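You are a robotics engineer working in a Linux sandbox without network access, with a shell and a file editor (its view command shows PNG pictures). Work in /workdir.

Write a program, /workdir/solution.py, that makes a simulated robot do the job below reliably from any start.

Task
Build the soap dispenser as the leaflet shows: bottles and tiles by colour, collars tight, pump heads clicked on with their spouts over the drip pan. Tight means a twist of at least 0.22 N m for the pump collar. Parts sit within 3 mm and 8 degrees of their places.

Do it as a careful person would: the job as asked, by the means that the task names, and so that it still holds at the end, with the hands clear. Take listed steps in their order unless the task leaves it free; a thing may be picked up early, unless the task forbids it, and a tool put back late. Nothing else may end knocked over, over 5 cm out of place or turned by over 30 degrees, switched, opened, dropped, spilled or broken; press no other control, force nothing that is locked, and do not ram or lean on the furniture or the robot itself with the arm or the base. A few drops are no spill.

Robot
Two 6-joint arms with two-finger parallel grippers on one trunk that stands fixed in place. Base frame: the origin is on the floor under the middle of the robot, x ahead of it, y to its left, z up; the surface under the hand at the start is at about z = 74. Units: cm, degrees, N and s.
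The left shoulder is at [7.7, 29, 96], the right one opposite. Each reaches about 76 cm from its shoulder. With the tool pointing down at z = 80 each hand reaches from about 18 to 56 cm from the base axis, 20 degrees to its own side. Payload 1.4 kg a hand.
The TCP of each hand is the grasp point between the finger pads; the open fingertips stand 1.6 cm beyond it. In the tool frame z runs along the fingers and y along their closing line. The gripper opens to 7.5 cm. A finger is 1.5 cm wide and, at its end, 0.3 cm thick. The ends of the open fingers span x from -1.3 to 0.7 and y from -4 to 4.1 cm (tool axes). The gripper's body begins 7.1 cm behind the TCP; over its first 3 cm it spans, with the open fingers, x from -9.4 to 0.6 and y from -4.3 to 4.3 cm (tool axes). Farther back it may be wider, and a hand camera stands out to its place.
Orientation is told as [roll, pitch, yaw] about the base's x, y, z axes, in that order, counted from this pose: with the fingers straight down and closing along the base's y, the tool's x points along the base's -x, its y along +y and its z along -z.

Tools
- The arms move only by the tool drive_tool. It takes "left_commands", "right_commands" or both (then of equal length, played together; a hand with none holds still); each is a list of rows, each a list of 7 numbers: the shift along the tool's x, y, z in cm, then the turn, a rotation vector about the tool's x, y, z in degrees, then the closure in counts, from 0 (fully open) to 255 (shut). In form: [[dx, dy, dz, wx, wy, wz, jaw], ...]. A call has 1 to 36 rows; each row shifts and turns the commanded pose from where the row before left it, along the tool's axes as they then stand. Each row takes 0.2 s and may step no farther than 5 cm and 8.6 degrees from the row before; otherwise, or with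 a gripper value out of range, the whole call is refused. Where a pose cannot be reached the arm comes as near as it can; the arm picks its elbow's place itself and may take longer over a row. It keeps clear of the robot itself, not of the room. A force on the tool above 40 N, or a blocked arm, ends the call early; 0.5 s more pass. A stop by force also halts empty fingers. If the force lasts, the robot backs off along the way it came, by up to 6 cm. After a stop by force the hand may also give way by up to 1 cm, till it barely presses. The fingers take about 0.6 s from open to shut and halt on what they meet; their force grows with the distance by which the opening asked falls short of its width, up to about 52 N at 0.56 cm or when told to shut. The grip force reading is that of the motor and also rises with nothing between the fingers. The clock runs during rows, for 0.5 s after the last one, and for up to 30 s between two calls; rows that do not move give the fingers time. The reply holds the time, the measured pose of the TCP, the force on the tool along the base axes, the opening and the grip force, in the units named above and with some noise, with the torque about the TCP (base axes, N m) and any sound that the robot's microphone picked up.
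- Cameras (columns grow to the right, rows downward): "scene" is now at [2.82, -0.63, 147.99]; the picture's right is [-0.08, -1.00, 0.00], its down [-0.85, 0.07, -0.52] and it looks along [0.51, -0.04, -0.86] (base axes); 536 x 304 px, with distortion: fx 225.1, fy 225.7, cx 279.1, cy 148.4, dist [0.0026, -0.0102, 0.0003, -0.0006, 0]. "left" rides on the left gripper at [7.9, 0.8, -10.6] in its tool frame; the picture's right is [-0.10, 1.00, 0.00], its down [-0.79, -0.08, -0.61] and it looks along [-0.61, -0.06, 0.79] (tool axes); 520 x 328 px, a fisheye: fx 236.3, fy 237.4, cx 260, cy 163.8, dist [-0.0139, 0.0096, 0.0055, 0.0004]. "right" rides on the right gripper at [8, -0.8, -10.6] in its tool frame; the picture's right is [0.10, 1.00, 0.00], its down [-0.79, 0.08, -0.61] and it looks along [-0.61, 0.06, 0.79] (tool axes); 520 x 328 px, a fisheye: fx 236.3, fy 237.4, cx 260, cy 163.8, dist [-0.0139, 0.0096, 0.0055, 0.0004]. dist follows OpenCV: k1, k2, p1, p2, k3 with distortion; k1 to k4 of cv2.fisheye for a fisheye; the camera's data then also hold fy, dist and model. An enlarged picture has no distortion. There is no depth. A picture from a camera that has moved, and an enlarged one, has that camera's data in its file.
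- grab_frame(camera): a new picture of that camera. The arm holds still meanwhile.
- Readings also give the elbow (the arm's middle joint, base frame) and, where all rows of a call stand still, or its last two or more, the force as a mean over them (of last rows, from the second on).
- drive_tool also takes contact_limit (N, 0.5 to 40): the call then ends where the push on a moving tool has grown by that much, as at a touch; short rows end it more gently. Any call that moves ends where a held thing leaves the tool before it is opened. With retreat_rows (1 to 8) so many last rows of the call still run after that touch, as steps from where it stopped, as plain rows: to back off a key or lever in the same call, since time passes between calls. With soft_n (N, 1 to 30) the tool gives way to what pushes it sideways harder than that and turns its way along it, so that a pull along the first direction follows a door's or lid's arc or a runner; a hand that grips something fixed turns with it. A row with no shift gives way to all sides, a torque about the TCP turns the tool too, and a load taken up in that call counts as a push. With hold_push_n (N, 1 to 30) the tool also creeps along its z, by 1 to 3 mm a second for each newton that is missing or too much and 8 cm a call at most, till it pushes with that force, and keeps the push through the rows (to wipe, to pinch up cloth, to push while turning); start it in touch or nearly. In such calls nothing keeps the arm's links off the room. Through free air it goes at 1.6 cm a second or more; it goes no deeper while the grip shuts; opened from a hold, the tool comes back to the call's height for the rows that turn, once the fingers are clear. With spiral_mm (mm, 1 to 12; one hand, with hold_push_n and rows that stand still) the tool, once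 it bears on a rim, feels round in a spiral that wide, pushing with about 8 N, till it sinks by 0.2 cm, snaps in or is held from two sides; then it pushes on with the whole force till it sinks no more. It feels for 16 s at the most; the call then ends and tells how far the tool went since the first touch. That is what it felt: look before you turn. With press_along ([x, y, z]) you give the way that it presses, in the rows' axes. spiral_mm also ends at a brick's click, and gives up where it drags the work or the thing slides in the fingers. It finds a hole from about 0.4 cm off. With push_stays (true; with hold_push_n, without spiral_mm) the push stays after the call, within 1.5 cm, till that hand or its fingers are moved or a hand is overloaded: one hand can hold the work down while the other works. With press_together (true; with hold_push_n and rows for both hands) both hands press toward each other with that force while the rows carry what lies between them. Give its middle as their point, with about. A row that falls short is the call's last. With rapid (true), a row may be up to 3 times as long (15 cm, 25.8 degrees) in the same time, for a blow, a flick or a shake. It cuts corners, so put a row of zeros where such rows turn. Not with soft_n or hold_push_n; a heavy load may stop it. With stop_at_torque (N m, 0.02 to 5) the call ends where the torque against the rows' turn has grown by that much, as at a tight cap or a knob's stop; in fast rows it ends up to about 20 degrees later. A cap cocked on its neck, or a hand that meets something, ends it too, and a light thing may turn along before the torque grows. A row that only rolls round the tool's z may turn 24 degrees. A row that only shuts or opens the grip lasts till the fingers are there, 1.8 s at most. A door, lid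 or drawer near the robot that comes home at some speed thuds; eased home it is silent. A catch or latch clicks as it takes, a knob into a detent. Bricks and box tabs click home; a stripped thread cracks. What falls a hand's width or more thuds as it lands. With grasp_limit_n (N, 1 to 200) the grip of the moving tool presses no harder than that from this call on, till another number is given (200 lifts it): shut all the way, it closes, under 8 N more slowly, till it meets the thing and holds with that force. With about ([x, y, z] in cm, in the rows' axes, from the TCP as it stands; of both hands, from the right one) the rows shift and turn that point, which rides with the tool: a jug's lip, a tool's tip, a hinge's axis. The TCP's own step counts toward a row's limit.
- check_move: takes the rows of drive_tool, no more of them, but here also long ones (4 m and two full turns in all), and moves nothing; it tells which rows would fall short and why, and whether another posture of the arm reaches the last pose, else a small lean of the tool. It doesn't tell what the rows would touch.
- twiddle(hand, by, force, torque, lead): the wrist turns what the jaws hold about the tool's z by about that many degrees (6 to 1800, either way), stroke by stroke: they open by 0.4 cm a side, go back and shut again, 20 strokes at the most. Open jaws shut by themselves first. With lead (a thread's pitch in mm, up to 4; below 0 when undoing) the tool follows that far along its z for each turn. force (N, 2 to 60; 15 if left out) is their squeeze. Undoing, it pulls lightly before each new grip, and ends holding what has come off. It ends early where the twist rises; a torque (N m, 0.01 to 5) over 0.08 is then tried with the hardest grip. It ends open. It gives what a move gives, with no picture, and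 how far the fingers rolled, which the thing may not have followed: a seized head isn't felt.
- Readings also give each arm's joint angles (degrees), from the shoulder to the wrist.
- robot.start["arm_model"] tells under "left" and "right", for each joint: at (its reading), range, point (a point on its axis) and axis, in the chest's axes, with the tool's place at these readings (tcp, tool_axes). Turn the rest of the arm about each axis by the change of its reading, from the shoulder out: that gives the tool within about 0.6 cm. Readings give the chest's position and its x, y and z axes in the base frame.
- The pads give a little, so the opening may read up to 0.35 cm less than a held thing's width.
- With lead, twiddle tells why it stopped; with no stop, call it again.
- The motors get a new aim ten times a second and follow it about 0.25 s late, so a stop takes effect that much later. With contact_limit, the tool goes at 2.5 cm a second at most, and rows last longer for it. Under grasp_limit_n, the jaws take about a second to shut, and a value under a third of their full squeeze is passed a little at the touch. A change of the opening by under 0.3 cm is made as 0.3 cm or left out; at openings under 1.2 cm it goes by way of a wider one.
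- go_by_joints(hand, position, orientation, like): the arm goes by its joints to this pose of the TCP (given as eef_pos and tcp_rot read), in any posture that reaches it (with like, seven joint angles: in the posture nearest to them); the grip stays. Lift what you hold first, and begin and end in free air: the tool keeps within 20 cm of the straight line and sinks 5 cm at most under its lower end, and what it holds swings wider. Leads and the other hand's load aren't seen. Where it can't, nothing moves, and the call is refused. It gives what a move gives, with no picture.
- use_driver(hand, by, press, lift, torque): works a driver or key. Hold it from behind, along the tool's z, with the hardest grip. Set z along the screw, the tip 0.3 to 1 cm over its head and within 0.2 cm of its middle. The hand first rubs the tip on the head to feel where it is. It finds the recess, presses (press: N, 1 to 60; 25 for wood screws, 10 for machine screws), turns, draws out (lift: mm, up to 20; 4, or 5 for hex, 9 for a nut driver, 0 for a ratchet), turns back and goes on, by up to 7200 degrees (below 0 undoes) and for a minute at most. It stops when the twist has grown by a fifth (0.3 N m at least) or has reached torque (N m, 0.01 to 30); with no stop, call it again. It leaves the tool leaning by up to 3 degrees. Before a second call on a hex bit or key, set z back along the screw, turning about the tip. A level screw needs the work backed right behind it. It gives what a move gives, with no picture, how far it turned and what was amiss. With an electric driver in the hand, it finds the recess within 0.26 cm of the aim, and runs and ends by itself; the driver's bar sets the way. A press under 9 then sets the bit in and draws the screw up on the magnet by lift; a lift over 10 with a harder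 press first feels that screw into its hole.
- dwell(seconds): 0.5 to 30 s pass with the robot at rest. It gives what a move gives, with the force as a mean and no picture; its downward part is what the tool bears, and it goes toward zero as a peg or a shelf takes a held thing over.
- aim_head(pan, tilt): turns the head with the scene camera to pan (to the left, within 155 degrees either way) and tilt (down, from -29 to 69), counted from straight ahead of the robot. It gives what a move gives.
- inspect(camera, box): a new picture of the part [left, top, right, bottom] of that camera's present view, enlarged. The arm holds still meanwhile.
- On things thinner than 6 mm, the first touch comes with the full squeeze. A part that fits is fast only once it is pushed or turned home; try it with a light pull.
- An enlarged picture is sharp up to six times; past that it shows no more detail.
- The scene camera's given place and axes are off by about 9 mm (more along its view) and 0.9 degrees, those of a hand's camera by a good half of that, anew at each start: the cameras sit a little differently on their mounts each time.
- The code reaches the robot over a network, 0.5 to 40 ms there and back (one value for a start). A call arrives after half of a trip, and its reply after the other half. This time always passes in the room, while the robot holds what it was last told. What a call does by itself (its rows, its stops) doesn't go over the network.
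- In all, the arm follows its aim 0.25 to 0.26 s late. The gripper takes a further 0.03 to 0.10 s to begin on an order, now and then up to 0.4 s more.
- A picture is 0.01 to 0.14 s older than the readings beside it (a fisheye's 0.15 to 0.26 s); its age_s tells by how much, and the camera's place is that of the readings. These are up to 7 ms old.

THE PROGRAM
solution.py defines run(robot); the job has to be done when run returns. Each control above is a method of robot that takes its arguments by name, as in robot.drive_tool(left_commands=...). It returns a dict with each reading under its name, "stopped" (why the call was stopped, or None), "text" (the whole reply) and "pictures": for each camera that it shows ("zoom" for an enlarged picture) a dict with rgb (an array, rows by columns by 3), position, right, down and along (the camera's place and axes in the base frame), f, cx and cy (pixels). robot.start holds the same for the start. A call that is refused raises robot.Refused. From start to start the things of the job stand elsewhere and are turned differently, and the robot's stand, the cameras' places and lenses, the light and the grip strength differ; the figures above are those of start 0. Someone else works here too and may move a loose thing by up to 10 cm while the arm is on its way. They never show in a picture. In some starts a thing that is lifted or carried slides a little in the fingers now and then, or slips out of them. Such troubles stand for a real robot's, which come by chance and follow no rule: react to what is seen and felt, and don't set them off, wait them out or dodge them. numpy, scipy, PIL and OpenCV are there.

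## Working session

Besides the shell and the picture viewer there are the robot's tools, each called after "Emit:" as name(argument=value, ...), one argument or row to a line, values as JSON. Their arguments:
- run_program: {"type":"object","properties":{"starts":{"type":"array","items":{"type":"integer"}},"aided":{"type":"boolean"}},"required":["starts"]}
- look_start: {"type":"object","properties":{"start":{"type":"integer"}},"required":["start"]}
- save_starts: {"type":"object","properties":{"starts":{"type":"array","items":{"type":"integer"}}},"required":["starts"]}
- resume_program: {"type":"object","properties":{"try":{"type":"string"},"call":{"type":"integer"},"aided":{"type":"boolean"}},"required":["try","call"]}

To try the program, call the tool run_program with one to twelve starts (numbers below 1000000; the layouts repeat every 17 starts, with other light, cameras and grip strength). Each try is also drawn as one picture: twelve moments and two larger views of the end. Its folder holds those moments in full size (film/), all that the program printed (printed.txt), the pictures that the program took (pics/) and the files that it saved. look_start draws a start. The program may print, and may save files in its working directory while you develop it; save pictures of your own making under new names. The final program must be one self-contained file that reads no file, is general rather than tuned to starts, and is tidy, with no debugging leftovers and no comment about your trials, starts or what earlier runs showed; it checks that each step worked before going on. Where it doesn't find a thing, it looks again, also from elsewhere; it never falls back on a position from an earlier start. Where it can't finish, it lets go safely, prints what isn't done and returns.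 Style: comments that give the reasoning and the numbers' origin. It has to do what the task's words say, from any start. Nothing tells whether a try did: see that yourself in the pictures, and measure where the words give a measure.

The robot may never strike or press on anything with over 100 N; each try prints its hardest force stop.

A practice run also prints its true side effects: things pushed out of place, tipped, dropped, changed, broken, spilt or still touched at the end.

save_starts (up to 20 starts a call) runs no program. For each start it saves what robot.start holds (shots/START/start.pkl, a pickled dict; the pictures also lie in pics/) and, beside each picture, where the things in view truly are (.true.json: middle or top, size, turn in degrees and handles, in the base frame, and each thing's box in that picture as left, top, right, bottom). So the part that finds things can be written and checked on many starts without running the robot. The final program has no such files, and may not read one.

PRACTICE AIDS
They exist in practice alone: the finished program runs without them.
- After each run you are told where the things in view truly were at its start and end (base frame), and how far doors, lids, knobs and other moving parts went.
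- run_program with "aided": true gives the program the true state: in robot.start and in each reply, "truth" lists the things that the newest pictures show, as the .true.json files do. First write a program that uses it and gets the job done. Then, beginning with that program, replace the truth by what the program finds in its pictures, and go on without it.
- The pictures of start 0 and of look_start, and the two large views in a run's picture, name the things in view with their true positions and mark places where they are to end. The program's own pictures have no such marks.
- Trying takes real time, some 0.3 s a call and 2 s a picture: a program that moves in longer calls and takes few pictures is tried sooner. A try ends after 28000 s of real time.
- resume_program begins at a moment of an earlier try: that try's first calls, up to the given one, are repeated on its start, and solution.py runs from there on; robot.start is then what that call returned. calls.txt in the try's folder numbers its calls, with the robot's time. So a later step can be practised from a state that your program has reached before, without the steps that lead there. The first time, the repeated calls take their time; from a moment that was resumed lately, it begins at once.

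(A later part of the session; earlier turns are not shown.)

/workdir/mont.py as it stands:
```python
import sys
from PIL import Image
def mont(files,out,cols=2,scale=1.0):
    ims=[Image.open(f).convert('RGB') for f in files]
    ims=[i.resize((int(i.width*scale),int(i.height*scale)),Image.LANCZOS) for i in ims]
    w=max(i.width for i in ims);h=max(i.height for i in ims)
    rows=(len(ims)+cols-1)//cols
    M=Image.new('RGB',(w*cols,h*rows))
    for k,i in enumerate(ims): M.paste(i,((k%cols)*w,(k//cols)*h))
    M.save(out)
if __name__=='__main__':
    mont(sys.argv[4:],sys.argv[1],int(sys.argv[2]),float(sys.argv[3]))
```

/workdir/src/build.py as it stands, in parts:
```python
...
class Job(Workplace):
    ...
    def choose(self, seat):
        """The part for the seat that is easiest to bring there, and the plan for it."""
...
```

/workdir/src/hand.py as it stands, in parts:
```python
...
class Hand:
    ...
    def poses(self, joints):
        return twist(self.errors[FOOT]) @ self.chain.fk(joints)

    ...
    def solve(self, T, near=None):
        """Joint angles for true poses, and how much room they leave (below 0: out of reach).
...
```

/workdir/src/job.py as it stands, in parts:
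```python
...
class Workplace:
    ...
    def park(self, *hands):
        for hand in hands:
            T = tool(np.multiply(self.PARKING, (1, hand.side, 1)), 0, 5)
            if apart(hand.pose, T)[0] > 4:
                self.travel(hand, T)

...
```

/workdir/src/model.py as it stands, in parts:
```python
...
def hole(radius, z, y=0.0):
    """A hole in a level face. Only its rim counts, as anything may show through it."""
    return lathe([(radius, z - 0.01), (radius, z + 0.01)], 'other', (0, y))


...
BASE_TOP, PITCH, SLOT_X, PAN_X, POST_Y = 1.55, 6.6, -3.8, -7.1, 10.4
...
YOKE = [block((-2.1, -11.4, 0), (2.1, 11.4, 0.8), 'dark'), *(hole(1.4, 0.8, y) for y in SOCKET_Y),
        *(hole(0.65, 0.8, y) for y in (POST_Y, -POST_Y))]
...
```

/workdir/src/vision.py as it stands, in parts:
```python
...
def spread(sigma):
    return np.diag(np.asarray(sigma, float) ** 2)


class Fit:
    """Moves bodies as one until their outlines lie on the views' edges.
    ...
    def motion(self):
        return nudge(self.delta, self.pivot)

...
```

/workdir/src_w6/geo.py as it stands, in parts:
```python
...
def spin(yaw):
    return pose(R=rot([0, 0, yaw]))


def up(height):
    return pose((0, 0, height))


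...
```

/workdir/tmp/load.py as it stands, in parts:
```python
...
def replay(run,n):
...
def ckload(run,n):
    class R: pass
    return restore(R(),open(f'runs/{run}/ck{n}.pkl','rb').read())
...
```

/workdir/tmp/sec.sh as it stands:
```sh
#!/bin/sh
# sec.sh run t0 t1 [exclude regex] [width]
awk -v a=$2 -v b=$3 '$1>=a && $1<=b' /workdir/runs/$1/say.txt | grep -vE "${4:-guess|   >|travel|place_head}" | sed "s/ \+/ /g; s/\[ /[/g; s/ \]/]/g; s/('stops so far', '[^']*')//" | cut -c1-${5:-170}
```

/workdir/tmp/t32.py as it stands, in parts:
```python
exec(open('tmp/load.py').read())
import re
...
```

View /workdir/tmp/m.jpg

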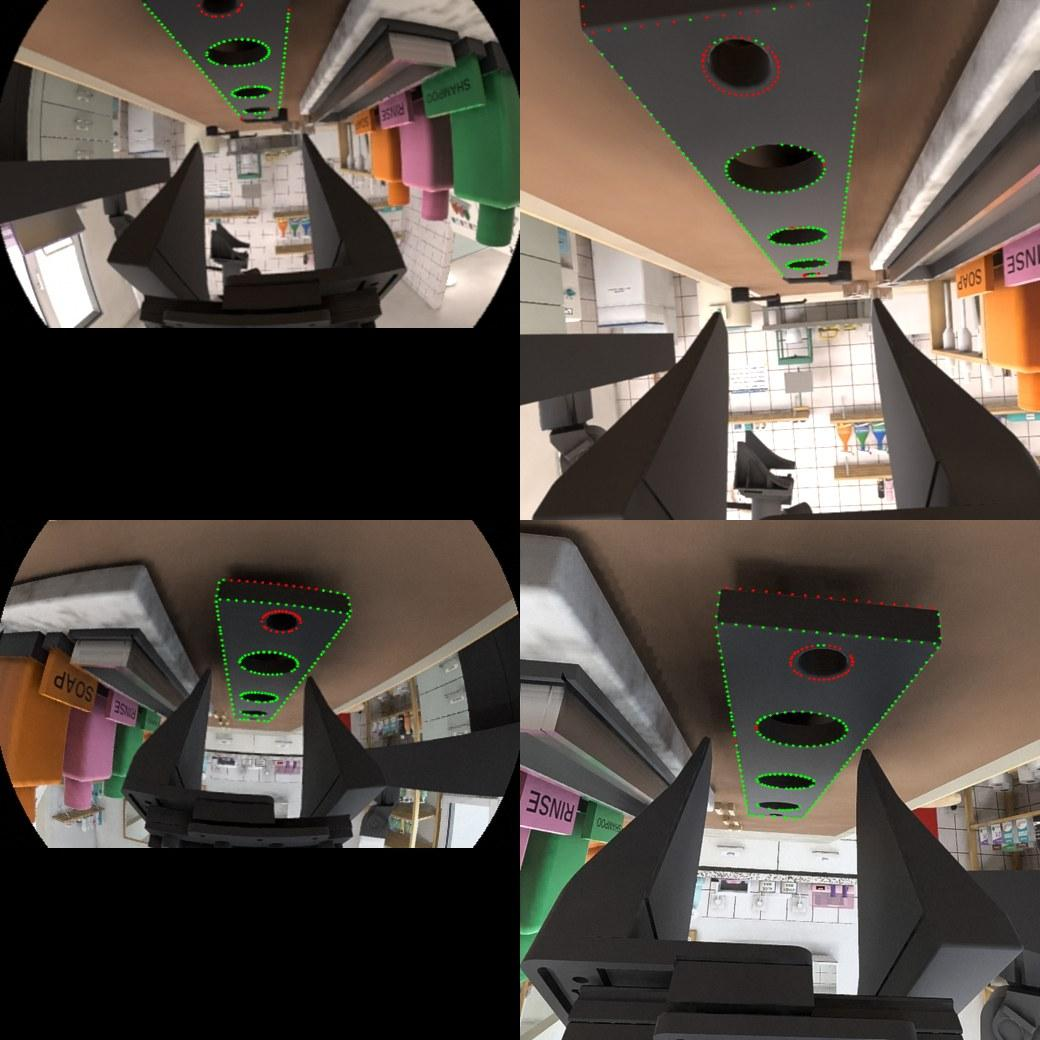

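```bash
cd /workdir && cat > tmp/t33.py <<'E'
exec(open('tmp/load.py').read())
D=[]
for run,n in (('029_start20',166),('029_start31',176),('029_start19',140),('029_start42',154),('024_start17',181),('024_start33',154),('024_start24',164),('029_start30',151)):
    V,B,O,piv,pr=replay(run,n); f=Fit(V,B,O,piv,pr,small=True); D.append((V,f.motion@B[0][1],O,piv))
for r,z in ((0.65,0.8),(0.55,0.8),(0.52,0.8),(0.5,0.8),(0.47,0.8),(0,0)):
    Y=YOKE[:4]+[hole(r,z,y) for y in (POST_Y,-POST_Y) if r]
    F=[Fit(V,[(Y,T)],O,piv,spread([.1,.1,.05,.3,.3,.5]),small=True,tries=400) for V,T,O,piv in D]
    print(r,z,np.array([f.weakest for f in F]),np.mean([f.score for f in F]).round(3))
E
python3 tmp/t33.py; grep -h -B2 "RESULT drip" runs/02[49]*/say.txt | grep -o "sup.*score\|RESULT.*" | paste - - - | sed 's/ \+/ /g'
```

```text
0.65 0.8 [0.21 0.31 0.31 0.24 0.36 0.43 0.92 0.29] 0.527
0.55 0.8 [0.35 0.34 0.73 0.5  0.37 0.46 0.92 0.28] 0.566
0.52 0.8 [0.93 0.37 0.88 0.44 0.33 0.51 0.92 0.29] 0.577
0.5 0.8 [0.92 0.36 0.65 0.43 0.31 0.51 0.92 0.28] 0.57
0.47 0.8 [0.69 0.31 0.57 0.32 0.27 0.46 0.92 0.19] 0.556
0 0 [0.6  0.24 0.73 0.32 0.46 0.42 0.91 0.15] 0.593
sup 0.97 score	sup 0.96 score	RESULT drip pan True [-0.03 0.07 0.07 -0.39 0.01 0.15] 
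sup 0.94 score	sup 0.94 score	RESULT drip pan True [-0.03 -0.02 0.02 -0.09 -0.07 0.03] 
sup 0.95 score	sup 0.95 score	RESULT drip pan True [-0.03 -0.07 0.01 -0.1 -0.04 0.04] 
sup 0.98 score	sup 0.98 score	RESULT drip pan True [-0. -0.03 0.08 -0.11 0.01 -0.09] 
sup 0.64 score	sup 0.81 score	RESULT drip pan True [-0.01 0.46 0.21 -6.7 0.75 -0.27] 
sup 0.58 score	sup 0.73 score	RESULT drip pan True [-0.17 0.24 1.69 -0.26 2.43 0.1 ] 
sup 0.99 score	sup 0.99 score	RESULT drip pan True [-0.02 -0.02 0.09 0.34 0.03 0.16] 
sup 0.98 score	sup 0.99 score	RESULT drip pan True [-0.02 0.03 0.04 -0.08 0.02 -0.09] 
sup 0.99 1.0 score	sup 0.99 1.0 score	RESULT drip pan True [-0.01 -0.01 0.01 0.16 -0.03 0.12] 
sup 0.97 0.99 score	sup 0.97 0.99 score	RESULT drip pan True [ 0.07 -0.03 0.05 -0.05 0.05 -0.03] 
sup 0.69 0.15 score	sup 0.76 0.22 score	RESULT drip pan False [0. 0. 0. 0. 0. 0.] 
sup 0.87 0.81 score	sup 0.85 0.63 score	RESULT drip pan True [ 0.04 -0.04 0.03 -0.22 -0.13 0.11] 
sup 0.9 0.77 score	sup 0.95 0.98 score	RESULT drip pan True [ 0.07 0.25 0.09 -0.61 -0.39 0.24] 
sup 1.0 1.0 score	sup 1.0 1.0 score	RESULT drip pan True [ 0.04 0.07 0.03 0.21 0.05 -0.07] 
sup 0.88 0.75 score	sup 0.95 0.97 score	RESULT drip pan True [ 0.06 0.27 0.06 -0.62 -0.37 0.23] 
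sup 0.83 0.36 score	sup 0.88 0.74 score	RESULT drip pan True [ 0.01 0.31 0.07 0.9 0.03 -0.27] 
sup 0.97 0.89 score	sup 0.98 0.99 score	RESULT drip pan True [-0.03 -0. 0.06 -0.05 -0. -0.09] 
```

```bash
cd /workdir && for r in 45 42 30; do grep -h -B2 "RESULT drip" runs/029_start$r/say.txt | head -2| sed 's/ \+/ /g'; done; a=$(grep -h -B2 "RESULT drip" runs/029_start45/say.txt | head -2 | grep -o "f[0-9][0-9][0-9]" | sed 's/.*/runs\/029_start45\/&.jpg/'); python3 mont.py tmp/m.jpg 1 1.2 $a
```

```text
205 fit drip pan [ 0.01 0.01 0.1 0.51 -0.03 -0.28] [0.02 0.06 0.04 0.26 0.84 0.19] sup 0.83 0.36 score 0.58 112 [f094]
205 fit drip pan [ 0.01 0.3 0.07 0.9 0.03 -0.27] [0.02 0.08 0.04 0.31 1.22 0.22] sup 0.88 0.74 score 0.56 111 [f095]
211 fit drip pan [ 0.05 0.02 0.01 -0.11 -0.08 0.19] [0.02 0.04 0.05 0.29 0.87 0.12] sup 0.88 0.75 score 0.74 158 [f092]
211 fit drip pan [ 0.06 0.28 0.06 -0.62 -0.37 0.23] [0.02 0.04 0.06 0.31 1.51 0.12] sup 0.95 0.97 score 0.8 183 [f093]
175 fit drip pan [ 0.06 0.02 0.04 -0.16 -0.13 0.2 ] [0.02 0.04 0.04 0.26 0.86 0.13] sup 0.9 0.77 score 0.74 175 [f086]
175 fit drip pan [ 0.06 0.26 0.09 -0.61 -0.39 0.24] [0.02 0.04 0.05 0.28 1.59 0.13] sup 0.95 0.98 score 0.76 193 [f087]
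```

View /workdir/tmp/m.jpg

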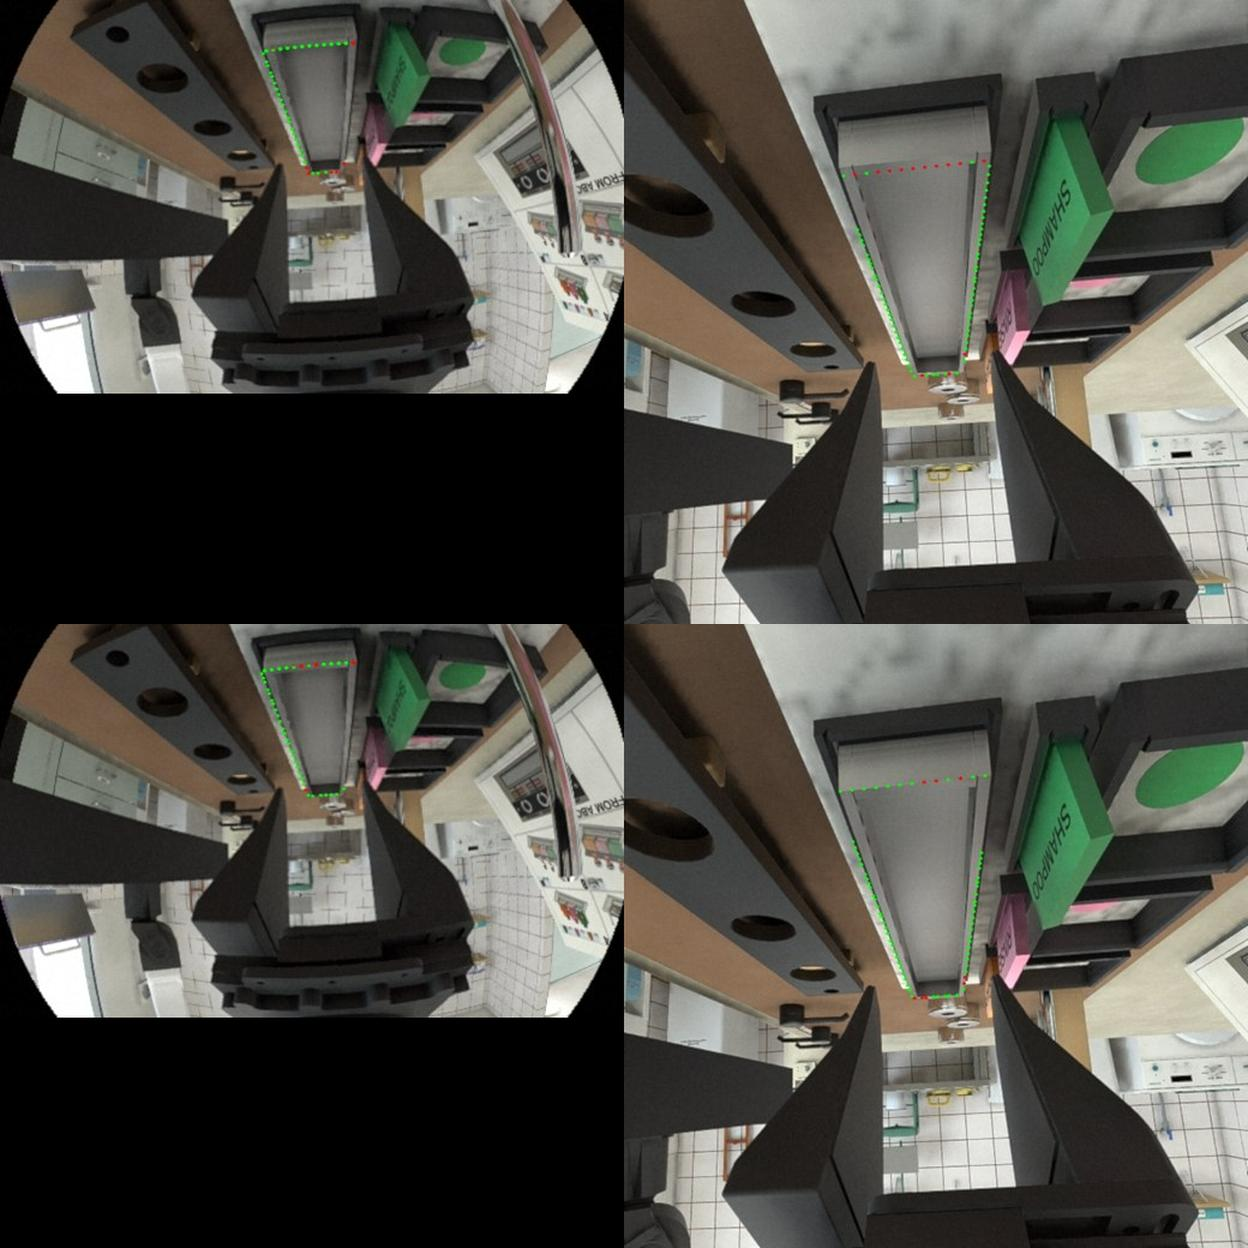

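```bash
cd /workdir && t=$(grep "TROUBLE" runs/029_start42/say.txt | head -1 | cut -d' ' -f1); tmp/sec.sh 029_start42 $((t-16)) $((t+8)) 'guess|place_head|locate' 200 | head -30; echo; t=$(grep "CHECKPOINT.*orange pump head" runs/029_start42/say.txt | head -1 | cut -d' ' -f1); grep "FOUND pump head\|ROOM" runs/029_start42/say.txt; tmp/sec.sh 029_start42 $((t)) 9999 'guess|place_head|locate|   >' 170 | head -40
```

```text
121 > l 6 [49.04 -10.66 80.73] lag [-0.01 0.07 -0.05] [0.13 -0.22 0.16] F [3.09 -3.95 -0.32] M [0.05 0.02 0.04] w 4.3 30.0 
121 fit pink tile [-0.07 0. -0.04 0.09 -0.37 0.44] [0.03 0.01 0.04 0.52 0.36 0.42] sup 0.94 0.97 score 0.65 172 [f044]
121 fit pink tile [-0.05 0. -0.06 0.11 -0.67 0.48] [0.04 0.02 0.06 1.02 0.58 0.72] sup 0.94 0.97 score 0.65 172 [f045]
121 align [-0.02 0.08 -0.03 0.15 -0.17 0.16] 
121 TRUTH [('pink name tile', [48.7, -9.9, 79.1], -89.0, 1), ('green name tile', [48.7, -3.4, 78.0], -90.0, 0)] 
122 > l 2 [48.97 -10.53 80.22] lag [-0.11 0.15 -0.13] [0.2 -0.13 0.2] F [5.5 -6.2 -1.7] M [0.05 0.02 0.02] w 4.3 30.3 
123 > l 2 [49.11 -10.58 80.07] lag [0.06 0.05 0.21] [-0.07 -0.35 0.07] F [-2.1 2. 1.7] M [0.01 -0.1 0.] w 4.3 30.1 
124 > l 2 [49.12 -10.62 79.61] lag [-0.02 -0. 0.1] [0.01 -0.16 0.01] F [-5.6 4.7 0.1] M [0. 0.03 0.03] w 4.3 30.4 
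125 > l 2 [49.12 -10.62 79.5] lag [-0.04 -0.03 0.34] [0.01 -0.16 0.01] F [4.7 -6.3 6.2] M [-0.06 0.07 0.] w 4.3 30.4 
125 felt [0.03 0.08 -0.08 0.1 -0.16 0.1] 
126 > l 2 [49.19 -10.7 79.19] lag [0.07 -0.13 0.12] [0.01 -0.16 0.01] F [-3.41 3.76 0.89] M [0.01 0.01 0.02] w 5.22 0.0 
128 > l 6 [48.91 -10.45 83.14] lag [-0.09 0.18 0.05] [0.45 0.24 -0.2] F [-0.29 0.22 -0.92] M [0.04 0.08 0.] w 5.22 0.1 
128 fit pink tile [-0.08 -0.01 -0.11 0.02 -0.12 -0.28] [0.05 0.01 0.04 0.58 0.82 0.74] sup 0.84 0.89 score 0.52 100 [f047]
128 fit pink tile [-0.09 -0.01 -0.1 0.03 -0.01 -0.29] [0.06 0.02 0.05 0.87 1.43 1.1] sup 0.84 0.88 score 0.53 99 [f048]
128 RESULT pink tile True [-0.07 -0.01 -0.11 0.02 -0.12 -0.28] 
128 TRUTH [('pink name tile', [48.7, -10.0, 78.0], -90.0, 0), ('green name tile', [48.7, -3.4, 78.0], -90.0, 0)] 
128 CHECKPOINT 93 orange tile cpu 113.15 
128 ===== orange tile right final True tilts 42.0 42.0 cost 6.73 [49.34 -17.29 76.45] 
128 travel left [27. 47. 101.] rise 2 lack 0.1 
137 > l 32 [50.49 57.93 100.79] lag [23.72 11.58 1.52] [10.68 -20.38 11.09] F [4.55 3.97 5.45] M [-0.03 0.01 0.02] w 5.22 0.0 stopped in row 32 (left hand): the arm was blocked; the commanded pose is 
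137 TROUBLE orange tile something holds the arm up 
138 > l 3 [50.49 57.93 100.79] lag [0.01 0. 0.38] [0.36 -0.55 -0.] F [0.2 0.39 0.79] M [0. 0. 0.03] w 5.22 0.1 ('stops so far', 1) 
139 > r 3 [27.06 -47.02 101.02] lag [0.02 -0.05 0.03] [-0.03 -0.15 0.02] F [-1.24 1.17 -1.17] M [-0.03 -0.05 -0.05] w 6.0 0.0 ('stops so far', 1) 
139 CHECKPOINT 96 orange tile cpu 114.14 
139 ===== orange tile right final True tilts 42.0 42.0 cost 6.73 [49.34 -17.29 76.45] 
139 travel left [27. 47. 101.] rise 0 lack 0.1 
143 > l 12 [27. 46.82 101.06] lag [0. -0.18 0.06] [0.15 -0.47 0.15] F [3.19 1.75 1.79] M [0.03 0.04 -0.01] w 5.22 0.0 ('stops so far', 1) 
143 travel right [42.86 14.65 81.87] rise 2 lack 0.1 

7 FOUND pump head [ 38.44 -36.65  74.9 ] -0.36 0.01 
7 FOUND pump head [ 31.15 -25.21  74.9 ] 80.83 0.0 
7 FOUND pump head [ 26.48 -38.53  74.06] 106.27 3.64 
211 ROOM pump head [ 26.48 -38.53  74.06] inf [None, None, None, None, None, None, None, None, None, None, None, None, None, None, None, None, None, None, None, None, None, None, None, None, None, None, None] 
1129 fit pump head [0.08 0.04 0.05 0.13 -0.08 0.01] [0.04 0.01 0.04 0.76 0.42 0.32] sup 0.97 0.95 score 0.64 118 [f331]
1129 fit pump head [0.1 0.05 0.03 0.25 -0.3 -0.1] [0.04 0.01 0.05 0.85 0.49 0.33] sup 0.97 0.95 score 0.67 120 [f332]
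1129 RESULT head True [0.08 0.04 0.05 0.13 -0.08 0.01] 
1129 TRUTH [('pump collar', [52.6, -10.0, 86.6], 66.0, 0), ('pump head', [50.5, -10.0, 90.1], -90.0, 0)] 
1129 CHECKPOINT 753 orange pump head cpu 252.67 
1129 travel right [27.12 -40.58 84.88] rise 2 lack 0.1 
1164 fit pump head [0.1 0.19 -0.06 -1.05 -6.85 -1.09] [0.05 0.03 0.17 2.45 4.78 0.54] sup 0.8 0.75 score 0.49 81 [f334]
1164 fit pump head [0.1 0.21 -0.09 0.29 -5.5 -0.49] [0.06 0.03 0.18 2.34 5.04 0.55] sup 0.82 0.73 score 0.49 84 [f335]
1164 TROUBLE orange pump head no hand can take it there 
1168 CHECKPOINT 758 orange pump head cpu 472.29 
1168 travel right [30.7 -39.46 84.93] rise 0 lack 0.1 
1200 fit pump head [-0.13 -0.01 -0.03 0.62 -1.45 -0.3] [0.02 0.03 0.18 1.78 2.15 0.32] sup 0.63 0.52 score 0.45 69 [f337]
1200 fit pump head [-0.13 -0.01 -0.04 0.59 -1.45 -0.29] [0.02 0.03 0.18 1.79 2.15 0.32] sup 0.62 0.51 score 0.44 69 [f338]
1200 TROUBLE orange pump head no hand can take it there 
1203 CHECKPOINT 763 orange pump head cpu 689.35 
1203 travel right [30.56 -41.36 84.88] rise 0 lack 0.1 
1235 fit pump head [-0.01 -0.01 -0.05 -0.78 3.71 -0.2] [0.05 0.03 0.24 2.05 4.22 0.54] sup 0.61 0.48 score 0.45 70 [f340]
1235 fit pump head [0.02 -0.05 0.15 0.61 -2.02 -0.08] [0.02 0.02 0.17 1.87 2.37 0.32] sup 0.63 0.54 score 0.44 75 [f341]
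1235 TROUBLE orange pump head no hand can take it there 
1239 CHECKPOINT 768 orange pump head cpu 879.36 
1239 travel right [25.49 -41.31 84.82] rise 0 lack 0.1 
1272 fit pump head [0.32 0.04 0.53 2.44 -16.74 -0.5] [0.03 0.02 0.11 3.44 2.11 0.75] sup 0.63 0.59 score 0.29 77 [f343]
1272 fit pump head [0.47 0.24 0.13 0.11 -12.69 -1.44] [0.04 0.07 0.19 4.81 2.69 1.16] sup 0.64 0.48 score 0.32 74 [f344]
1272 TROUBLE orange pump head no hand can take it there 
1275 CHECKPOINT 773 orange pump head cpu 1099.03 
1275 ===== orange pump head right final False tilts 18.27 15.0 cost 15.27 [34.23 -11. 74.9] 
1275 travel right [26.55 -38.57 80.43] rise 0 lack 0.1 
1295 fit pump head [-0.18 -0.14 -0.23 -0.33 -0.67 -0.5] [0.14 0.06 0.25 3.33 4.18 1.64] sup 0.53 0.25 score 0.35 37 [f346]
1295 fit pump head [-0.2 -0.15 -0.23 -1.3 0.9 -0.56] [0.15 0.07 0.26 4.35 4.66 2.25] sup 0.53 0.23 score 0.38 33 [f347]
1295 pick miss [0.09 0.13 4.31] 0.96 
1298 fit pump head [-0.01 -0.03 0.07 -0.72 0.62 -1.22] [0.06 0.03 0.09 1.06 1.91 0.58] sup 0.48 0.16 score 0.27 66 [f349]
1298 fit pump head [0.12 -0.21 0.15 -6.12 -7.9 -5.74] [0.07 0.05 0.15 2.61 3.13 1.02] sup 0.5 0.28 score 0.3 60 [f350]
1298 pick miss [0.03 -0.04 0.03] 1.45 
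1301 travel right [34.24 -11.25 79.24] rise 2 lack 0.1 
1305 fit pump head [-0.03 0.02 -0.03 0.06 -0.01 -0.18] [0.05 0.02 0.05 0.48 0.6 1.01] sup 0.31 0.19 score 0.19 22 [f352]
1305 fit pump head [-0.01 0.02 -0.08 1.19 -2.65 -4.13] [0.2 0.01 0.26 0.97 3.25 0.71] sup 0.7 0.38 score 0.39 58 [f353]
1305 SLID [-0.01 0.02 -0.08 1.19 -2.65 -4.13] 
1307 fit pump head [0. -0. 0.01 0.02 -0.02 -0.01] [0.05 0.01 0.05 0.39 0.59 0.38] sup 0.6 0.34 score 0.29 50 [f355]
1307 fit pump head [-0.08 0. 0.1 -0.02 -1.41 0.22] [0.12 0.02 0.15 0.98 3.31 0.73] sup 0.59 0.35 score 0.31 48 [f356]
1307 align [0.09 -0.01 0.16 -0.06 -0.27 -0.13] 
```

```bash
cd /workdir && t=$(grep "===== green pump head" runs/029_start30/say.txt | head -1 | cut -d' ' -f1);  tmp/sec.sh 029_start30 $((t)) 9999 'guess|place_head|locate|   >| fit |TRUTH|click|align' 150 | head -70
```

```text
998 RESULT collar True [-0.05 0.02 0. 0.31 0.04 -0.] 1096.5 
998 CHECKPOINT 689 green pump head cpu 183.53 
998 ===== green pump head left final True tilts 35.0 35.0 cost 6.91 [56.63 6.89 89.1] 
998 travel right [27. -47. 101.] rise 2 lack 0.1 
1007 travel left [36.33 -12.81 80.82] rise 0 lack 0.1 
1012 pick miss [0.31 -0.24 3.97] 0.57 
1015 pick miss [0.46 -0.2 0.05] 0.79 
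1017 pick miss [0.38 -0.25 0.31] 0.59 
1019 pick miss [0.29 -0.42 0.23] 0.88 
1021 pick miss [0.29 -0.4 0.57] 1.03 
1024 TROUBLE green pump head the hand does not settle at the pump head 
1028 CHECKPOINT 709 green pump head cpu 188.7 
1028 ===== green pump head left final True tilts 35.03 35.0 cost 7.68 [56.63 6.89 89.1] 
1028 travel left [36.63 -12.46 80.8] rise 0 lack 0.1 
1034 pick miss [0.32 -0.14 3.87] 0.73 
1036 pick miss [0.06 -0.27 0.45] 0.6 
1038 pick miss [0.06 -0.12 0.18] 0.14 
1042 travel left [56.4 7.08 94.21] rise 2 lack 0.1 
1058 felt [0.59 -0.25 0.96 -0.42 -1.44 -0.12] 
1058 BLOCKED 0 
1061 SLID [0.08 0. -0.11 -0.59 1.84 -0.65] 
1069 felt [0.49 -0.11 0.89 -0.53 -1.36 -0.16] 
1069 BLOCKED 1 
1078 felt [0.41 -0.11 0.65 -0.55 -1.52 0.42] 
1088 RESULT head True [0.04 0.03 0.1 0.07 -1.27 -0.21] 
1088 CHECKPOINT 777 pink pump head cpu 200.01 
1088 ===== pink pump head right final False tilts 0.01 0.0 cost 12.72 [38.18 -20.28 74.9] 
1088 travel left [27. 47. 101.] rise 0 lack 0.1 
1123 travel right [43.32 -34.25 80.95] rise 0 lack 0.1 
1126 pick miss [0.03 0.2 4.1] 0.95 
1128 pick miss [-0.08 0.24 -0.] 0.34 
1132 travel right [38.12 -20.51 79.25] rise 2 lack 0.1 
1142 felt [0.08 0.08 -0.23 -0.02 -0.09 0.22] 
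1145 RESULT pump head True [0.1 0.23 -0.32 0.85 -1.15 -0.38] 
1145 ===== pink pump head left final True tilts 40.91 42.0 cost 7.74 [56.73 0.29 89.1] 
1145 travel right [27. -47. 101.] rise 0 lack 0.1 
1150 travel left [38.35 -19.63 80.45] rise 2 lack 0.1 
1159 pick miss [0.38 1.1 3.94] 0.67 
1160 pick miss [0.15 0.12 2.87] 0.17 
1163 pick miss [0.03 0.09 -0.15] 0.41 
1166 travel left [56.17 0.28 93.82] rise 2 lack 0.1 
1172 SLID [0.3 -0.02 -0.16 0.2 6.31 0.21] 
1181 felt [0.52 -0.11 0.82 -0.6 -1.57 0.41] 
1181 BLOCKED 0 
1190 felt [0.46 0. 0.66 -0.38 -1.29 0.23] 
1203 RESULT head True [0.02 0. 0.05 -0.34 3.91 0.06] 
1203 CHECKPOINT 856 orange pump head cpu 236.97 
1203 ===== orange pump head right final False tilts 2.05 0.0 cost 12.11 [38.27 -29.08 74.9] 
1203 travel left [27. 47. 101.] rise 2 lack 0.1 
1227 travel right [32.34 -26.91 80.97] rise 0 lack 0.1 
1230 pick miss [0.05 0.49 4.12] 4.01 
1233 pick miss [0.05 0.16 0.13] 2.11 
1236 TROUBLE orange pump head a pose is out of reach 
1238 travel right [39.37 -28.87 79.38] rise 0 lack 0.1 
1244 felt [-0.11 -0.04 -0.28 0.12 0.05 -0.29] 
1247 RESULT pump head True [-0.06 -0.04 -0.16 0.18 -0.39 0.36] 
1250 CHECKPOINT 882 orange pump head cpu 256.86 
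1250 ===== orange pump head right final False tilts 0.42 0.0 cost 11.95 [52.24 -16.45 74.9] 
1250 travel right [39.16 -28.96 80.79] rise 0 lack 0.1 
1269 pick miss [-0.12 -0.11 3.98] 0.29 
1271 pick miss [0.05 0.19 0.15] 0.75 
1275 TROUBLE orange pump head a pose is out of reach 
1276 travel right [39.36 -28.84 79.4] rise 0 lack 0.3 
1283 felt [0.07 0.08 -0.24 -0.09 0.03 0.15] 
1286 RESULT pump head True [0.04 0.13 -0.33 2.46 -1.9 -1.62] 
1288 CHECKPOINT 907 orange pump head cpu 276.13 
1288 ===== orange pump head right final False tilts 3.11 0.0 cost 14.75 [39.36 -19.22 74.9] 
1288 travel right [39.21 -28.87 80.62] rise 0 lack 0.1 
1306 pick miss [-0.11 -0.01 4.1] 1.42 
1308 pick miss [0.12 -0.04 0.09] 0.31 
```

```bash
cd /workdir && sed -n 93,96p runs/029_start42/calls.txt | cut -c1-1500; grep "row 32" runs/029_start42/say.txt; ls runs/029_start42 | grep -v "^f[0-9]\|^ck"
```

```text
93 128.4 s grab_frame
94 136.8 s drive_tool
95 138.0 s drive_tool
96 139.1 s drive_tool
137    > l 32 [ 50.49  57.93 100.79] lag [23.72 11.58  1.52] [ 10.68 -20.38  11.09] F [4.55 3.97 5.45] M [-0.03  0.01  0.02] w 5.22 0.0  stopped in row 32 (left hand): the arm was blocked; the commanded pose is now the measured one ('stops so far', 1) ('stopped in row 32 (left hand)', 'the arm was blocked; the commanded pose is now the measured one') 
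calls.txt
film
film.png
pics
printed.txt
say.txt
solution.py
```

```bash
cd /workdir && cat > tmp/t34.py <<'E'
exec(open('tmp/load.py').read())
job=ckload('029_start42',93); h=job.hands[0]
def g(path,trim):
    for q in path: print(q, h.poses(q)[:3,3])
h.glide=g
job.park(h); print(h.chain.range)
j2=ckload('029_start42',96); print(j2.hands[0].motors, j2.hands[0].joints)
E
python3 tmp/t34.py
```

```text
[ 45.99  76.35  13.08  68.38 109.34  43.31] [ 49.41 -11.    85.  ]
[ 45.99  74.07  13.08  68.38 109.34  43.31] [ 49.68 -11.29  87.25]
[ 45.99  70.64  13.08  68.38 109.34  43.31] [ 49.96 -11.61  90.64]
[ 45.99  67.22  13.08  68.38 109.34  43.31] [ 50.11 -11.77  94.06]
[ 45.99  63.8   13.08  68.38 109.34  43.31] [ 50.11 -11.79  97.48]
[ 45.99  60.38  13.08  68.38 109.34  43.31] [ 49.98 -11.65 100.89]
[ 45.99  56.96  13.08  68.38 109.34  43.31] [ 49.7  -11.37 104.29]
[ 42.98  54.77  15.81  68.92 108.54  40.42] [ 51.05  -8.51 104.6 ]
[ 39.69  52.68  18.79  69.51 107.67  37.26] [ 52.33  -5.33 104.64]
[ 36.37  50.56  21.8   70.11 106.78  34.07] [ 53.37  -2.08 104.69]
[ 33.    48.42  24.85  70.72 105.89  30.84] [ 54.18   1.25 104.74]
[ 29.59  46.25  27.94  71.33 104.99  27.56] [ 54.74   4.63 104.79]
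[ 26.13  44.05  31.08  71.95 104.07  24.25] [ 55.04   8.03 104.83]
[ 22.62  41.82  34.25  72.59 103.14  20.88] [ 55.08  11.45 104.88]
[ 19.06  39.55  37.49  73.23 102.2   17.46] [ 54.85  14.87 104.92]
[ 15.43  37.24  40.77  73.88 101.23  13.97] [ 54.36  18.25 104.95]
[ 11.73  34.89  44.13  74.55 100.25  10.42] [ 53.59  21.59 104.97]
[ 7.95 32.49 47.55 75.23 99.25  6.8 ] [ 52.55  24.85 104.98]
[ 4.09 30.03 51.04 75.92 98.23  3.09] [ 51.23  28.   104.97]
[ 0.14 27.52 54.63 76.64 97.18 -0.7 ] [ 49.65  31.04 104.94]
[-3.92 24.94 58.3  77.37 96.11 -4.59] [ 47.79  33.91 104.88]
[-8.09 22.28 62.08 78.12 95.   -8.6 ] [ 45.67  36.6  104.79]
[-12.38  19.55  65.97  78.89  93.86 -12.72] [ 43.31  39.06 104.67]
[-16.82  16.73  69.99  79.69  92.69 -16.98] [ 40.7   41.28 104.5 ]
[-21.41  13.81  74.15  80.52  91.47 -21.39] [ 37.88  43.19 104.28]
[-26.18  10.77  78.47  81.38  90.21 -25.97] [ 34.86  44.78 104.  ]
[-31.14   7.61  82.97  82.27  88.89 -30.73] [ 31.69  46.   103.64]
[-36.33   4.31  87.66  83.2   87.52 -35.7 ] [ 28.39  46.8  103.21]
[-38.55   2.56  92.01  81.61  86.93 -37.84] [ 27.    47.   102.14]
[-38.55   2.21  95.    78.97  86.93 -37.84] [ 27.  47. 101.]
[[-148.  173.]
 [ -88.  118.]
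 [   2.  175.]
 [ -88.   88.]
 [   2.  178.]
 [-118.  118.]]
[-33.15  61.82   2.    88.    85.84 -21.18] [-32.84  62.86   1.26  90.3   88.41 -21.04]
```

```bash
cd /workdir && tmp/sec.sh 029_start30 1010 1090 'guess|place_head|travel| fit ' 175 | head -80; cat > tmp/t35.py <<'E'
exec(open('tmp/load.py').read())
job=ckload('029_start30',709); h=job.hands[0]; print(h.motors, h.errors.reshape(5,6))
E
python3 tmp/t35.py
```

```text
1012 > l 25 [36.72 -13.13 80.95] lag [0.37 -0.28 0.12] [0.04 0.34 0.22] F [-2.84 6.59 0.04] M [-0.03 0.03 0.01] w 3.94 0.1 
1012 locate left [-0.17 0.03 -0.27 0.16 0.15 0.12] sd [0.19 0.2 0.2] [0.08 0.04 0.06] 0.71 271 [f291]
1012 pick miss [0.31 -0.24 3.97] 0.57 
1015 > l 7 [36.66 -13.09 76.87] lag [0.39 -0.26 0.18] [0.02 -0.17 0.44] F [-0.08 -1.32 0.56] M [0.02 0. 0.02] w 3.94 0.0 
1015 locate left [0.25 0.08 0.03 -0.07 0.26 -0.11] sd [0.14 0.15 0.14] [0.05 0.03 0.04] 0.78 325 [f294]
1015 pick miss [0.46 -0.2 0.05] 0.79 
1017 > l 6 [36.8 -13.08 77.07] lag [0.39 -0.3 0.28] [-0.15 -0.5 0.4] F [-1. 2.38 1.54] M [0.02 0. 0.06] w 3.94 0.1 
1017 locate left [0.09 0.02 0.06 -0.08 -0.04 0.12] sd [0.09 0.09 0.08] [0.05 0.03 0.03] 0.74 323 [f297]
1017 pick miss [0.38 -0.25 0.31] 0.59 
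1019 > l 6 [36.91 -13.19 77.17] lag [0.42 -0.41 0.41] [-0.57 -0.42 0.17] F [-0.86 0.35 0.74] M [0.02 -0.05 0.02] w 3.94 0.0 
1019 locate left [-0.06 0.01 -0.1 0.11 0.14 -0.17] sd [0.07 0.07 0.07] [0.04 0.03 0.03] 0.8 342 [f300]
1019 pick miss [0.29 -0.42 0.23] 0.88 
1021 > l 6 [36.83 -13.1 77.38] lag [0.32 -0.41 0.61] [-1.03 -0.39 0.11] F [-0.23 -0.11 1.16] M [0.05 -0.06 0.01] w 3.94 0.1 
1021 locate left [0.05 -0.02 -0.01 -0.05 -0.05 -0.03] sd [0.1 0.11 0.1] [0.04 0.03 0.03] 0.79 359 [f303]
1021 pick miss [0.29 -0.4 0.57] 1.03 
1024 > l 6 [36.74 -12.94 77.11] lag [0.19 -0.28 0.38] [-0.54 -0.28 0.1] F [-0.34 0. 1.5] M [0. -0.04 0.03] w 3.94 0.1 
1024 TROUBLE green pump head the hand does not settle at the pump head 
1025 > l 2 [36.71 -13.01 77.06] lag [0.09 -0.31 0.26] [-0.54 -0.28 -0.] F [0.53 -1.67 0.81] M [0.01 0.02 -0.04] w 4.96 0.0 
1027 > l 6 [36.63 -12.95 80.84] lag [0.09 -0.2 0.01] [-0.34 -0.12 0.11] F [0.33 -0.49 -2.25] M [-0.02 -0.01 0.03] w 4.96 0.1 
1028 > r 3 [26.97 -46.94 100.97] lag [-0.06 0.09 -0.01] [0.42 0.07 -0.09] F [1.7 -0.77 1.07] M [0.05 0.01 -0.02] w 4.21 0.0 
1028 CHECKPOINT 709 green pump head cpu 188.7 
1028 ===== green pump head left final True tilts 35.03 35.0 cost 7.68 [56.63 6.89 89.1] 
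1034 > l 10 [36.65 -12.75 80.89] lag [0.13 -0.25 0.04] [0.14 -0.11 0.03] F [2.78 -4.75 -0.94] M [0.05 -0.01 0.04] w 3.94 0.0 
1034 locate left [-0.01 -0. -0.22 0.09 0.04 0.04] sd [0.19 0.2 0.21] [0.07 0.05 0.05] 0.76 350 [f306]
1034 pick miss [0.32 -0.14 3.87] 0.73 
1036 > l 7 [36.44 -12.8 77.16] lag [0.16 -0.26 0.39] [-0.65 -0.29 0.35] F [-0.15 -0.24 1.98] M [0.07 -0.03 0.01] w 3.94 0.0 
1036 locate left [0.22 -0. 0.07 -0.07 0.09 -0.21] sd [0.14 0.15 0.15] [0.04 0.04 0.03] 0.81 302 [f309]
1036 pick miss [0.06 -0.27 0.45] 0.6 
1038 > l 6 [36.68 -12.7 77.] lag [0.11 -0.2 0.27] [-0.09 -0.08 0.16] F [-0.89 -0.01 1.81] M [0.03 0.02 0.05] w 3.94 0.0 
1038 locate left [0. 0.01 -0.02 0.04 0.03 -0.06] sd [0.07 0.08 0.07] [0.03 0.04 0.03] 0.79 296 [f312]
1038 pick miss [0.06 -0.12 0.18] 0.14 
1040 > l 2 [36.67 -12.72 76.96] lag [0.1 -0.21 0.23] [-0.42 -0.01 -0.28] F [0.92 -2.18 1.46] M [0.07 0.19 -0.02] w 2.15 44.1 {'grasp_limit_n': 45} 
1042 > l 6 [36.53 -12.64 80.27] lag [0. -0.11 -0.01] [-0.2 0.16 -0.42] F [0.14 -0.19 -2.69] M [-0.05 -0.01 -0.03] w 2.15 43.9 
1046 > l 18 [56.44 6.95 94.18] lag [0.13 -0.05 -0.09] [0.22 0.44 -0.11] F [7.68 -3.44 1.37] M [0.04 0.01 0.05] w 2.15 44.1 
1046 locate left [-0.04 0.11 0.01 0.19 0.13 0.4] sd [0.17 0.19 0.22] [0.03 0.02 0.03] 0.73 583 [f315]
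1048 > l 6 [56.49 6.89 92.51] lag [0.1 -0.18 -0.05] [-0.1 0.25 0.13] F [5.91 -2.69 1.11] M [0.03 0.02 0.03] w 2.15 43.8 
1048 locate left [-0.06 -0.13 0.09 -0.04 -0.02 -0.03] sd [0.13 0.14 0.17] [0.02 0.02 0.02] 0.72 632 [f318]
1048 align [-0.01 -0.31 0. -0.13 0.17 0.09] 
1050 > l 6 [56.6 6.96 92.52] lag [0.21 -0.13 -0.03] [0.03 -0.12 -0.15] F [6.25 -3.21 1.09] M [0.04 0.06 0.05] w 2.15 44.0 
1050 locate left [0.01 0.01 0.03 -0.02 -0.02 -0.02] sd [0.05 0.06 0.07] [0.02 0.02 0.02] 0.71 619 [f321]
1050 align [0.18 -0.09 -0.04 0.04 -0.08 -0.13] 
1053 > l 6 [56.6 6.95 92.97] lag [0.16 -0.12 0.4] [0.03 -0.04 0.11] F [-5.06 1.49 -1.13] M [-0.01 -0.04 0.03] w 2.15 44.5 
1053 locate left [-0.02 0.01 -0.01 0.04 0.05 0.07] sd [0.07 0.07 0.09] [0.02 0.02 0.02] 0.71 613 [f324]
1053 align [0.15 -0.1 0.36 0.06 0.02 0.16] 
1055 > l 6 [56.62 6.95 92.93] lag [0.2 -0.13 0.34] [-0.08 -0.56 -0.1] F [5.92 -2.83 0.92] M [-0.01 0.02 0.04] w 2.15 44.5 
1055 locate left [-0.03 -0.01 -0.03 0.04 0.06 -0.02] sd [0.08 0.08 0.1] [0.02 0.02 0.02] 0.71 602 [f327]
1055 align [0.18 -0.13 0.31 -0.03 -0.49 -0.08] 
1055 TRUTH [('pump head', [55.6, 6.6, 91.8], -93.0, 2), ('pump head', [34.2, -25.6, 75.8], 127.0, 0)] 
1056 > l 2 [56.62 6.93 92.62] lag [0.21 -0.16 0.48] [-0.08 -0.57 -0.1] F [3.4 -1.4 0.5] M [0.05 0.06 0.02] w 2.15 43.9 
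1057 > l 2 [56.75 6.88 92.16] lag [0.33 -0.22 0.52] [-0.27 -0.97 -0.08] F [7.1 -2.9 3.7] M [0.01 0.05 0.] w 2.15 44.5 
1058 > l 2 [56.96 6.84 92.15] lag [0.55 -0.25 0.93] [-0.46 -1.47 -0.1] F [5.1 -2.4 5.9] M [0.1 0.02 0.09] w 2.15 44.8 
1058 felt [0.59 -0.25 0.96 -0.42 -1.44 -0.12] 
1058 BLOCKED 0 
1058 TRUTH [('pump head', [56.0, 6.5, 91.1], -93.0, 1), ('pump head', [34.2, -25.6, 75.8], 127.0, 0)] 
1060 > l 4 [56.73 6.93 92.74] lag [0.3 -0.18 0.45] [-0.17 -0.75 -0.14] F [-3.92 1.13 -1.66] M [0. -0.04 0.01] w 2.15 44.3 
1061 > l 6 [56.61 6.97 92.81] lag [0.22 -0.12 0.25] [0.01 -0.35 -0.1] F [6.74 -3.39 1.26] M [0.01 0.01 0.03] w 2.15 44.7 
1061 locate left [0.01 -0.04 0.01 -0.05 -0.05 0.05] sd [0.13 0.14 0.17] [0.02 0.02 0.02] 0.72 618 [f330]
1061 SLID [0.08 0. -0.11 -0.59 1.84 -0.65] 
1061 align [0.12 -0.06 0.26 0.92 0.24 -0.94] 
1064 > l 6 [56.63 6.99 92.86] lag [0.17 -0.05 0.34] [-0.45 -0.17 0.12] F [4.66 -2.18 0.94] M [0.03 0.03 -0.01] w 2.15 44.1 
1064 locate left [0.02 0.01 0.05 -0.01 -0.07 -0.03] sd [0.09 0.1 0.12] [0.02 0.02 0.02] 0.72 597 [f333]
1064 align [0.18 -0.04 0.35 -0.39 0.1 -0.45] 
1066 > l 6 [56.58 6.97 92.82] lag [0.15 -0.07 0.3] [-0.13 -0.24 0.25] F [2.83 -1.87 0.41] M [0. 0.05 0.02] w 2.15 44.2 
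1066 locate left [-0.01 -0.03 -0. 0. -0. -0.07] sd [0.07 0.08 0.09] [0.02 0.02 0.02] 0.72 581 [f336]
1066 align [0.11 -0.08 0.26 -0.07 -0.21 0.17] 
1066 TRUTH [('pump head', [55.6, 6.6, 91.7], -91.0, 1), ('pump head', [34.2, -25.6, 75.8], 127.0, 0)] 
1067 > l 2 [56.57 6.95 92.43] lag [0.12 -0.06 0.32] [-0.12 -0.24 0.25] F [4.1 -2.5 -0.1] M [0. 0.02 0.05] w 2.15 44.1 
1068 > l 2 [56.67 6.95 92.15] lag [0.22 -0.06 0.44] [-0.14 -0.46 0.27] F [3.7 -2.2 2.6] M [0. 0. 0.04] w 2.15 43.7 
1069 > l 2 [56.91 6.93 92.05] lag [0.47 -0.1 0.86] [-0.57 -1.37 -0.08] F [6.6 -2.5 5.7] M [0.08 0.1 0.05] w 2.15 44.1 
1069 felt [0.49 -0.11 0.89 -0.53 -1.36 -0.16] 
1069 BLOCKED 1 
1069 TRUTH [('pump head', [55.9, 6.6, 90.9], -91.0, 1), ('pump head', [34.2, -25.6, 75.8], 127.0, 0)] 
1071 > l 4 [56.52 7.05 92.44] lag [0.06 -0.01 0.07] [0.03 -0.07 -0.15] F [-1.43 0.36 -3.38] M [0. -0.04 0.01] w 2.15 44.3 
1072 > l 6 [56.62 6.97 92.95] lag [0.15 -0.05 0.39] [-0.32 -0.47 -0.03] F [0.99 -0.75 -0.01] M [0. -0.01 0.01] w 2.15 44.3 
1072 locate left [0. -0.03 0.04 -0.03 -0.06 -0.07] sd [0.13 0.15 0.17] [0.02 0.02 0.02] 0.76 602 [f339]
1072 align [0.17 -0.09 0.43 -0.32 -0.5 -0.08] 
1074 > l 6 [56.45 7.03 92.67] lag [-0.01 0.01 0.11] [0.03 -0.03 0.16] F [-0.24 -0.37 -0.17] M [0.01 -0.01 0.03] w 2.15 44.2 
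1074 locate left [-0.01 0.01 -0.03 0.05 0.03 -0.02] sd [0.05 0.06 0.06] [0.02 0.02 0.02] 0.76 604 [f342]
1074 align [-0.04 0.04 0.09 0.01 -0.28 0.44] 
1074 TRUTH [('pump head', [55.4, 6.7, 91.5], -91.0, 1), ('pump head', [34.2, -25.6, 75.8], 127.0, 0)] 
[ 60.8   59.05  55.47  52.48 123.66  66.56] [[-0.57 -0.81  0.43  0.41 -0.7   3.08]
 [ 0.   -0.59 -0.13 -0.53 -0.45 -0.  ]
 [ 0.02  0.02  0.07  0.05 -0.    0.01]
 [-0.18  0.1  -0.02 -0.12 -0.19 -0.25]
 [ 0.38 -0.29 -0.51  0.03 -0.64  0.48]]
```

```bash
cd /workdir && cat > tmp/t36.py <<'E'
exec(open('tmp/load.py').read())
for n in (856,882):
    job=ckload('029_start30',n); seat=[s for s in job.seats if not s.done][0]
    part,plan=job.choose(seat); h=plan.hand
    for T in (part.T@plan.grasp,up(4)@part.T@plan.grasp, plan.goal@plan.grasp, up(2.3)@plan.goal@plan.grasp, up(2.3)@plan.goal@plan.grasp@spin(2), up(2.3)@plan.goal@plan.grasp@spin(-2)): print(T[:3,3],*h.solve(T))
E
python3 tmp/t36.py;  tmp/sec.sh 029_start30 1233 1238 'guess|place_head|travel| fit ' 175
```

```text
[ 32.34 -26.91  76.97] [  9.2   31.14 118.2   33.22  89.26 -16.78] 27.29446252321189
[ 32.34 -26.91  80.97] [  9.17  25.3  115.76  41.5   89.27 -16.8 ] 29.748655157457705
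[ 38.27 -29.08  76.95] [  9.31  32.79 114.87  32.91  89.78 -80.3 ] 30.628478466651757
[ 38.27 -29.08  79.25] [  9.3   29.46 113.62  37.49  89.78 -80.31] 31.88041210552558
[ 38.27 -29.08  79.25] [  9.25  29.72 113.2   37.65  89.78 -78.36] 32.30691943560524
[ 38.27 -29.08  79.25] [ -5.74  10.06 137.49  37.65  72.98 118.  ] -45.267838713193754
[ 39.16 -28.96  76.79] [  5.4   39.76 102.68  37.76  89.69 -27.89] 42.790547639906904
[ 39.16 -28.96  80.79] [  5.38  34.85 100.3   45.06  89.69 -27.9 ] 40.12651024234216
[ 52.24 -16.45  76.95] [10.87 61.69 60.45 58.44 89.77 98.12] 18.10791437310894
[ 52.24 -16.45  79.25] [ 10.68 118.     2.    88.    89.62  96.65] -28.361861148718038
[ 52.24 -16.45  79.25] [ 10.53 118.     2.    88.    89.53  97.78] -28.360319042574407
[ 52.24 -16.45  79.25] [10.83 60.23 57.87 62.49 89.77 96.09] 20.140652026044847
1233 > r 7 [32.5 -26.86 76.87] lag [0.03 0.15 0.04] [-0.09 -0.1 -0.34] F [-0.04 0.75 1.89] M [-0.02 0.01 -0.04] w 3.89 0.0 
1233 locate right [0.03 0.08 0.01 0.17 0.02 0.01] sd [0.2 0.12 0.1] [0.03 0.05 0.07] 0.93 149 [f396]
1233 pick miss [0.05 0.16 0.13] 2.11 
1235 > r 2 [32.52 -26.8 76.86] lag [0.02 0.13 0.02] [-0. -0.06 0.05] F [1.13 0.47 0.61] M [0.02 -0.04 0.03] w 2.15 43.9 {'grasp_limit_n': 45} 
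1236 > r 6 [32.46 -26.88 80.27] lag [-0.02 0.11 -0.08] [0.09 -0.02 0.05] F [-0.02 0.48 -2.24] M [-0.03 -0.05 -0.04] w 2.15 44.2 
1236 TROUBLE orange pump head a pose is out of reach 
1238 > l 3 [26.96 46.97 100.99] lag [0.01 -0.03 -0.06] [0.33 0.24 -0.28] F [2.33 1.66 1.34] M [0. 0.03 0.02] w 3.07 0.0 
```

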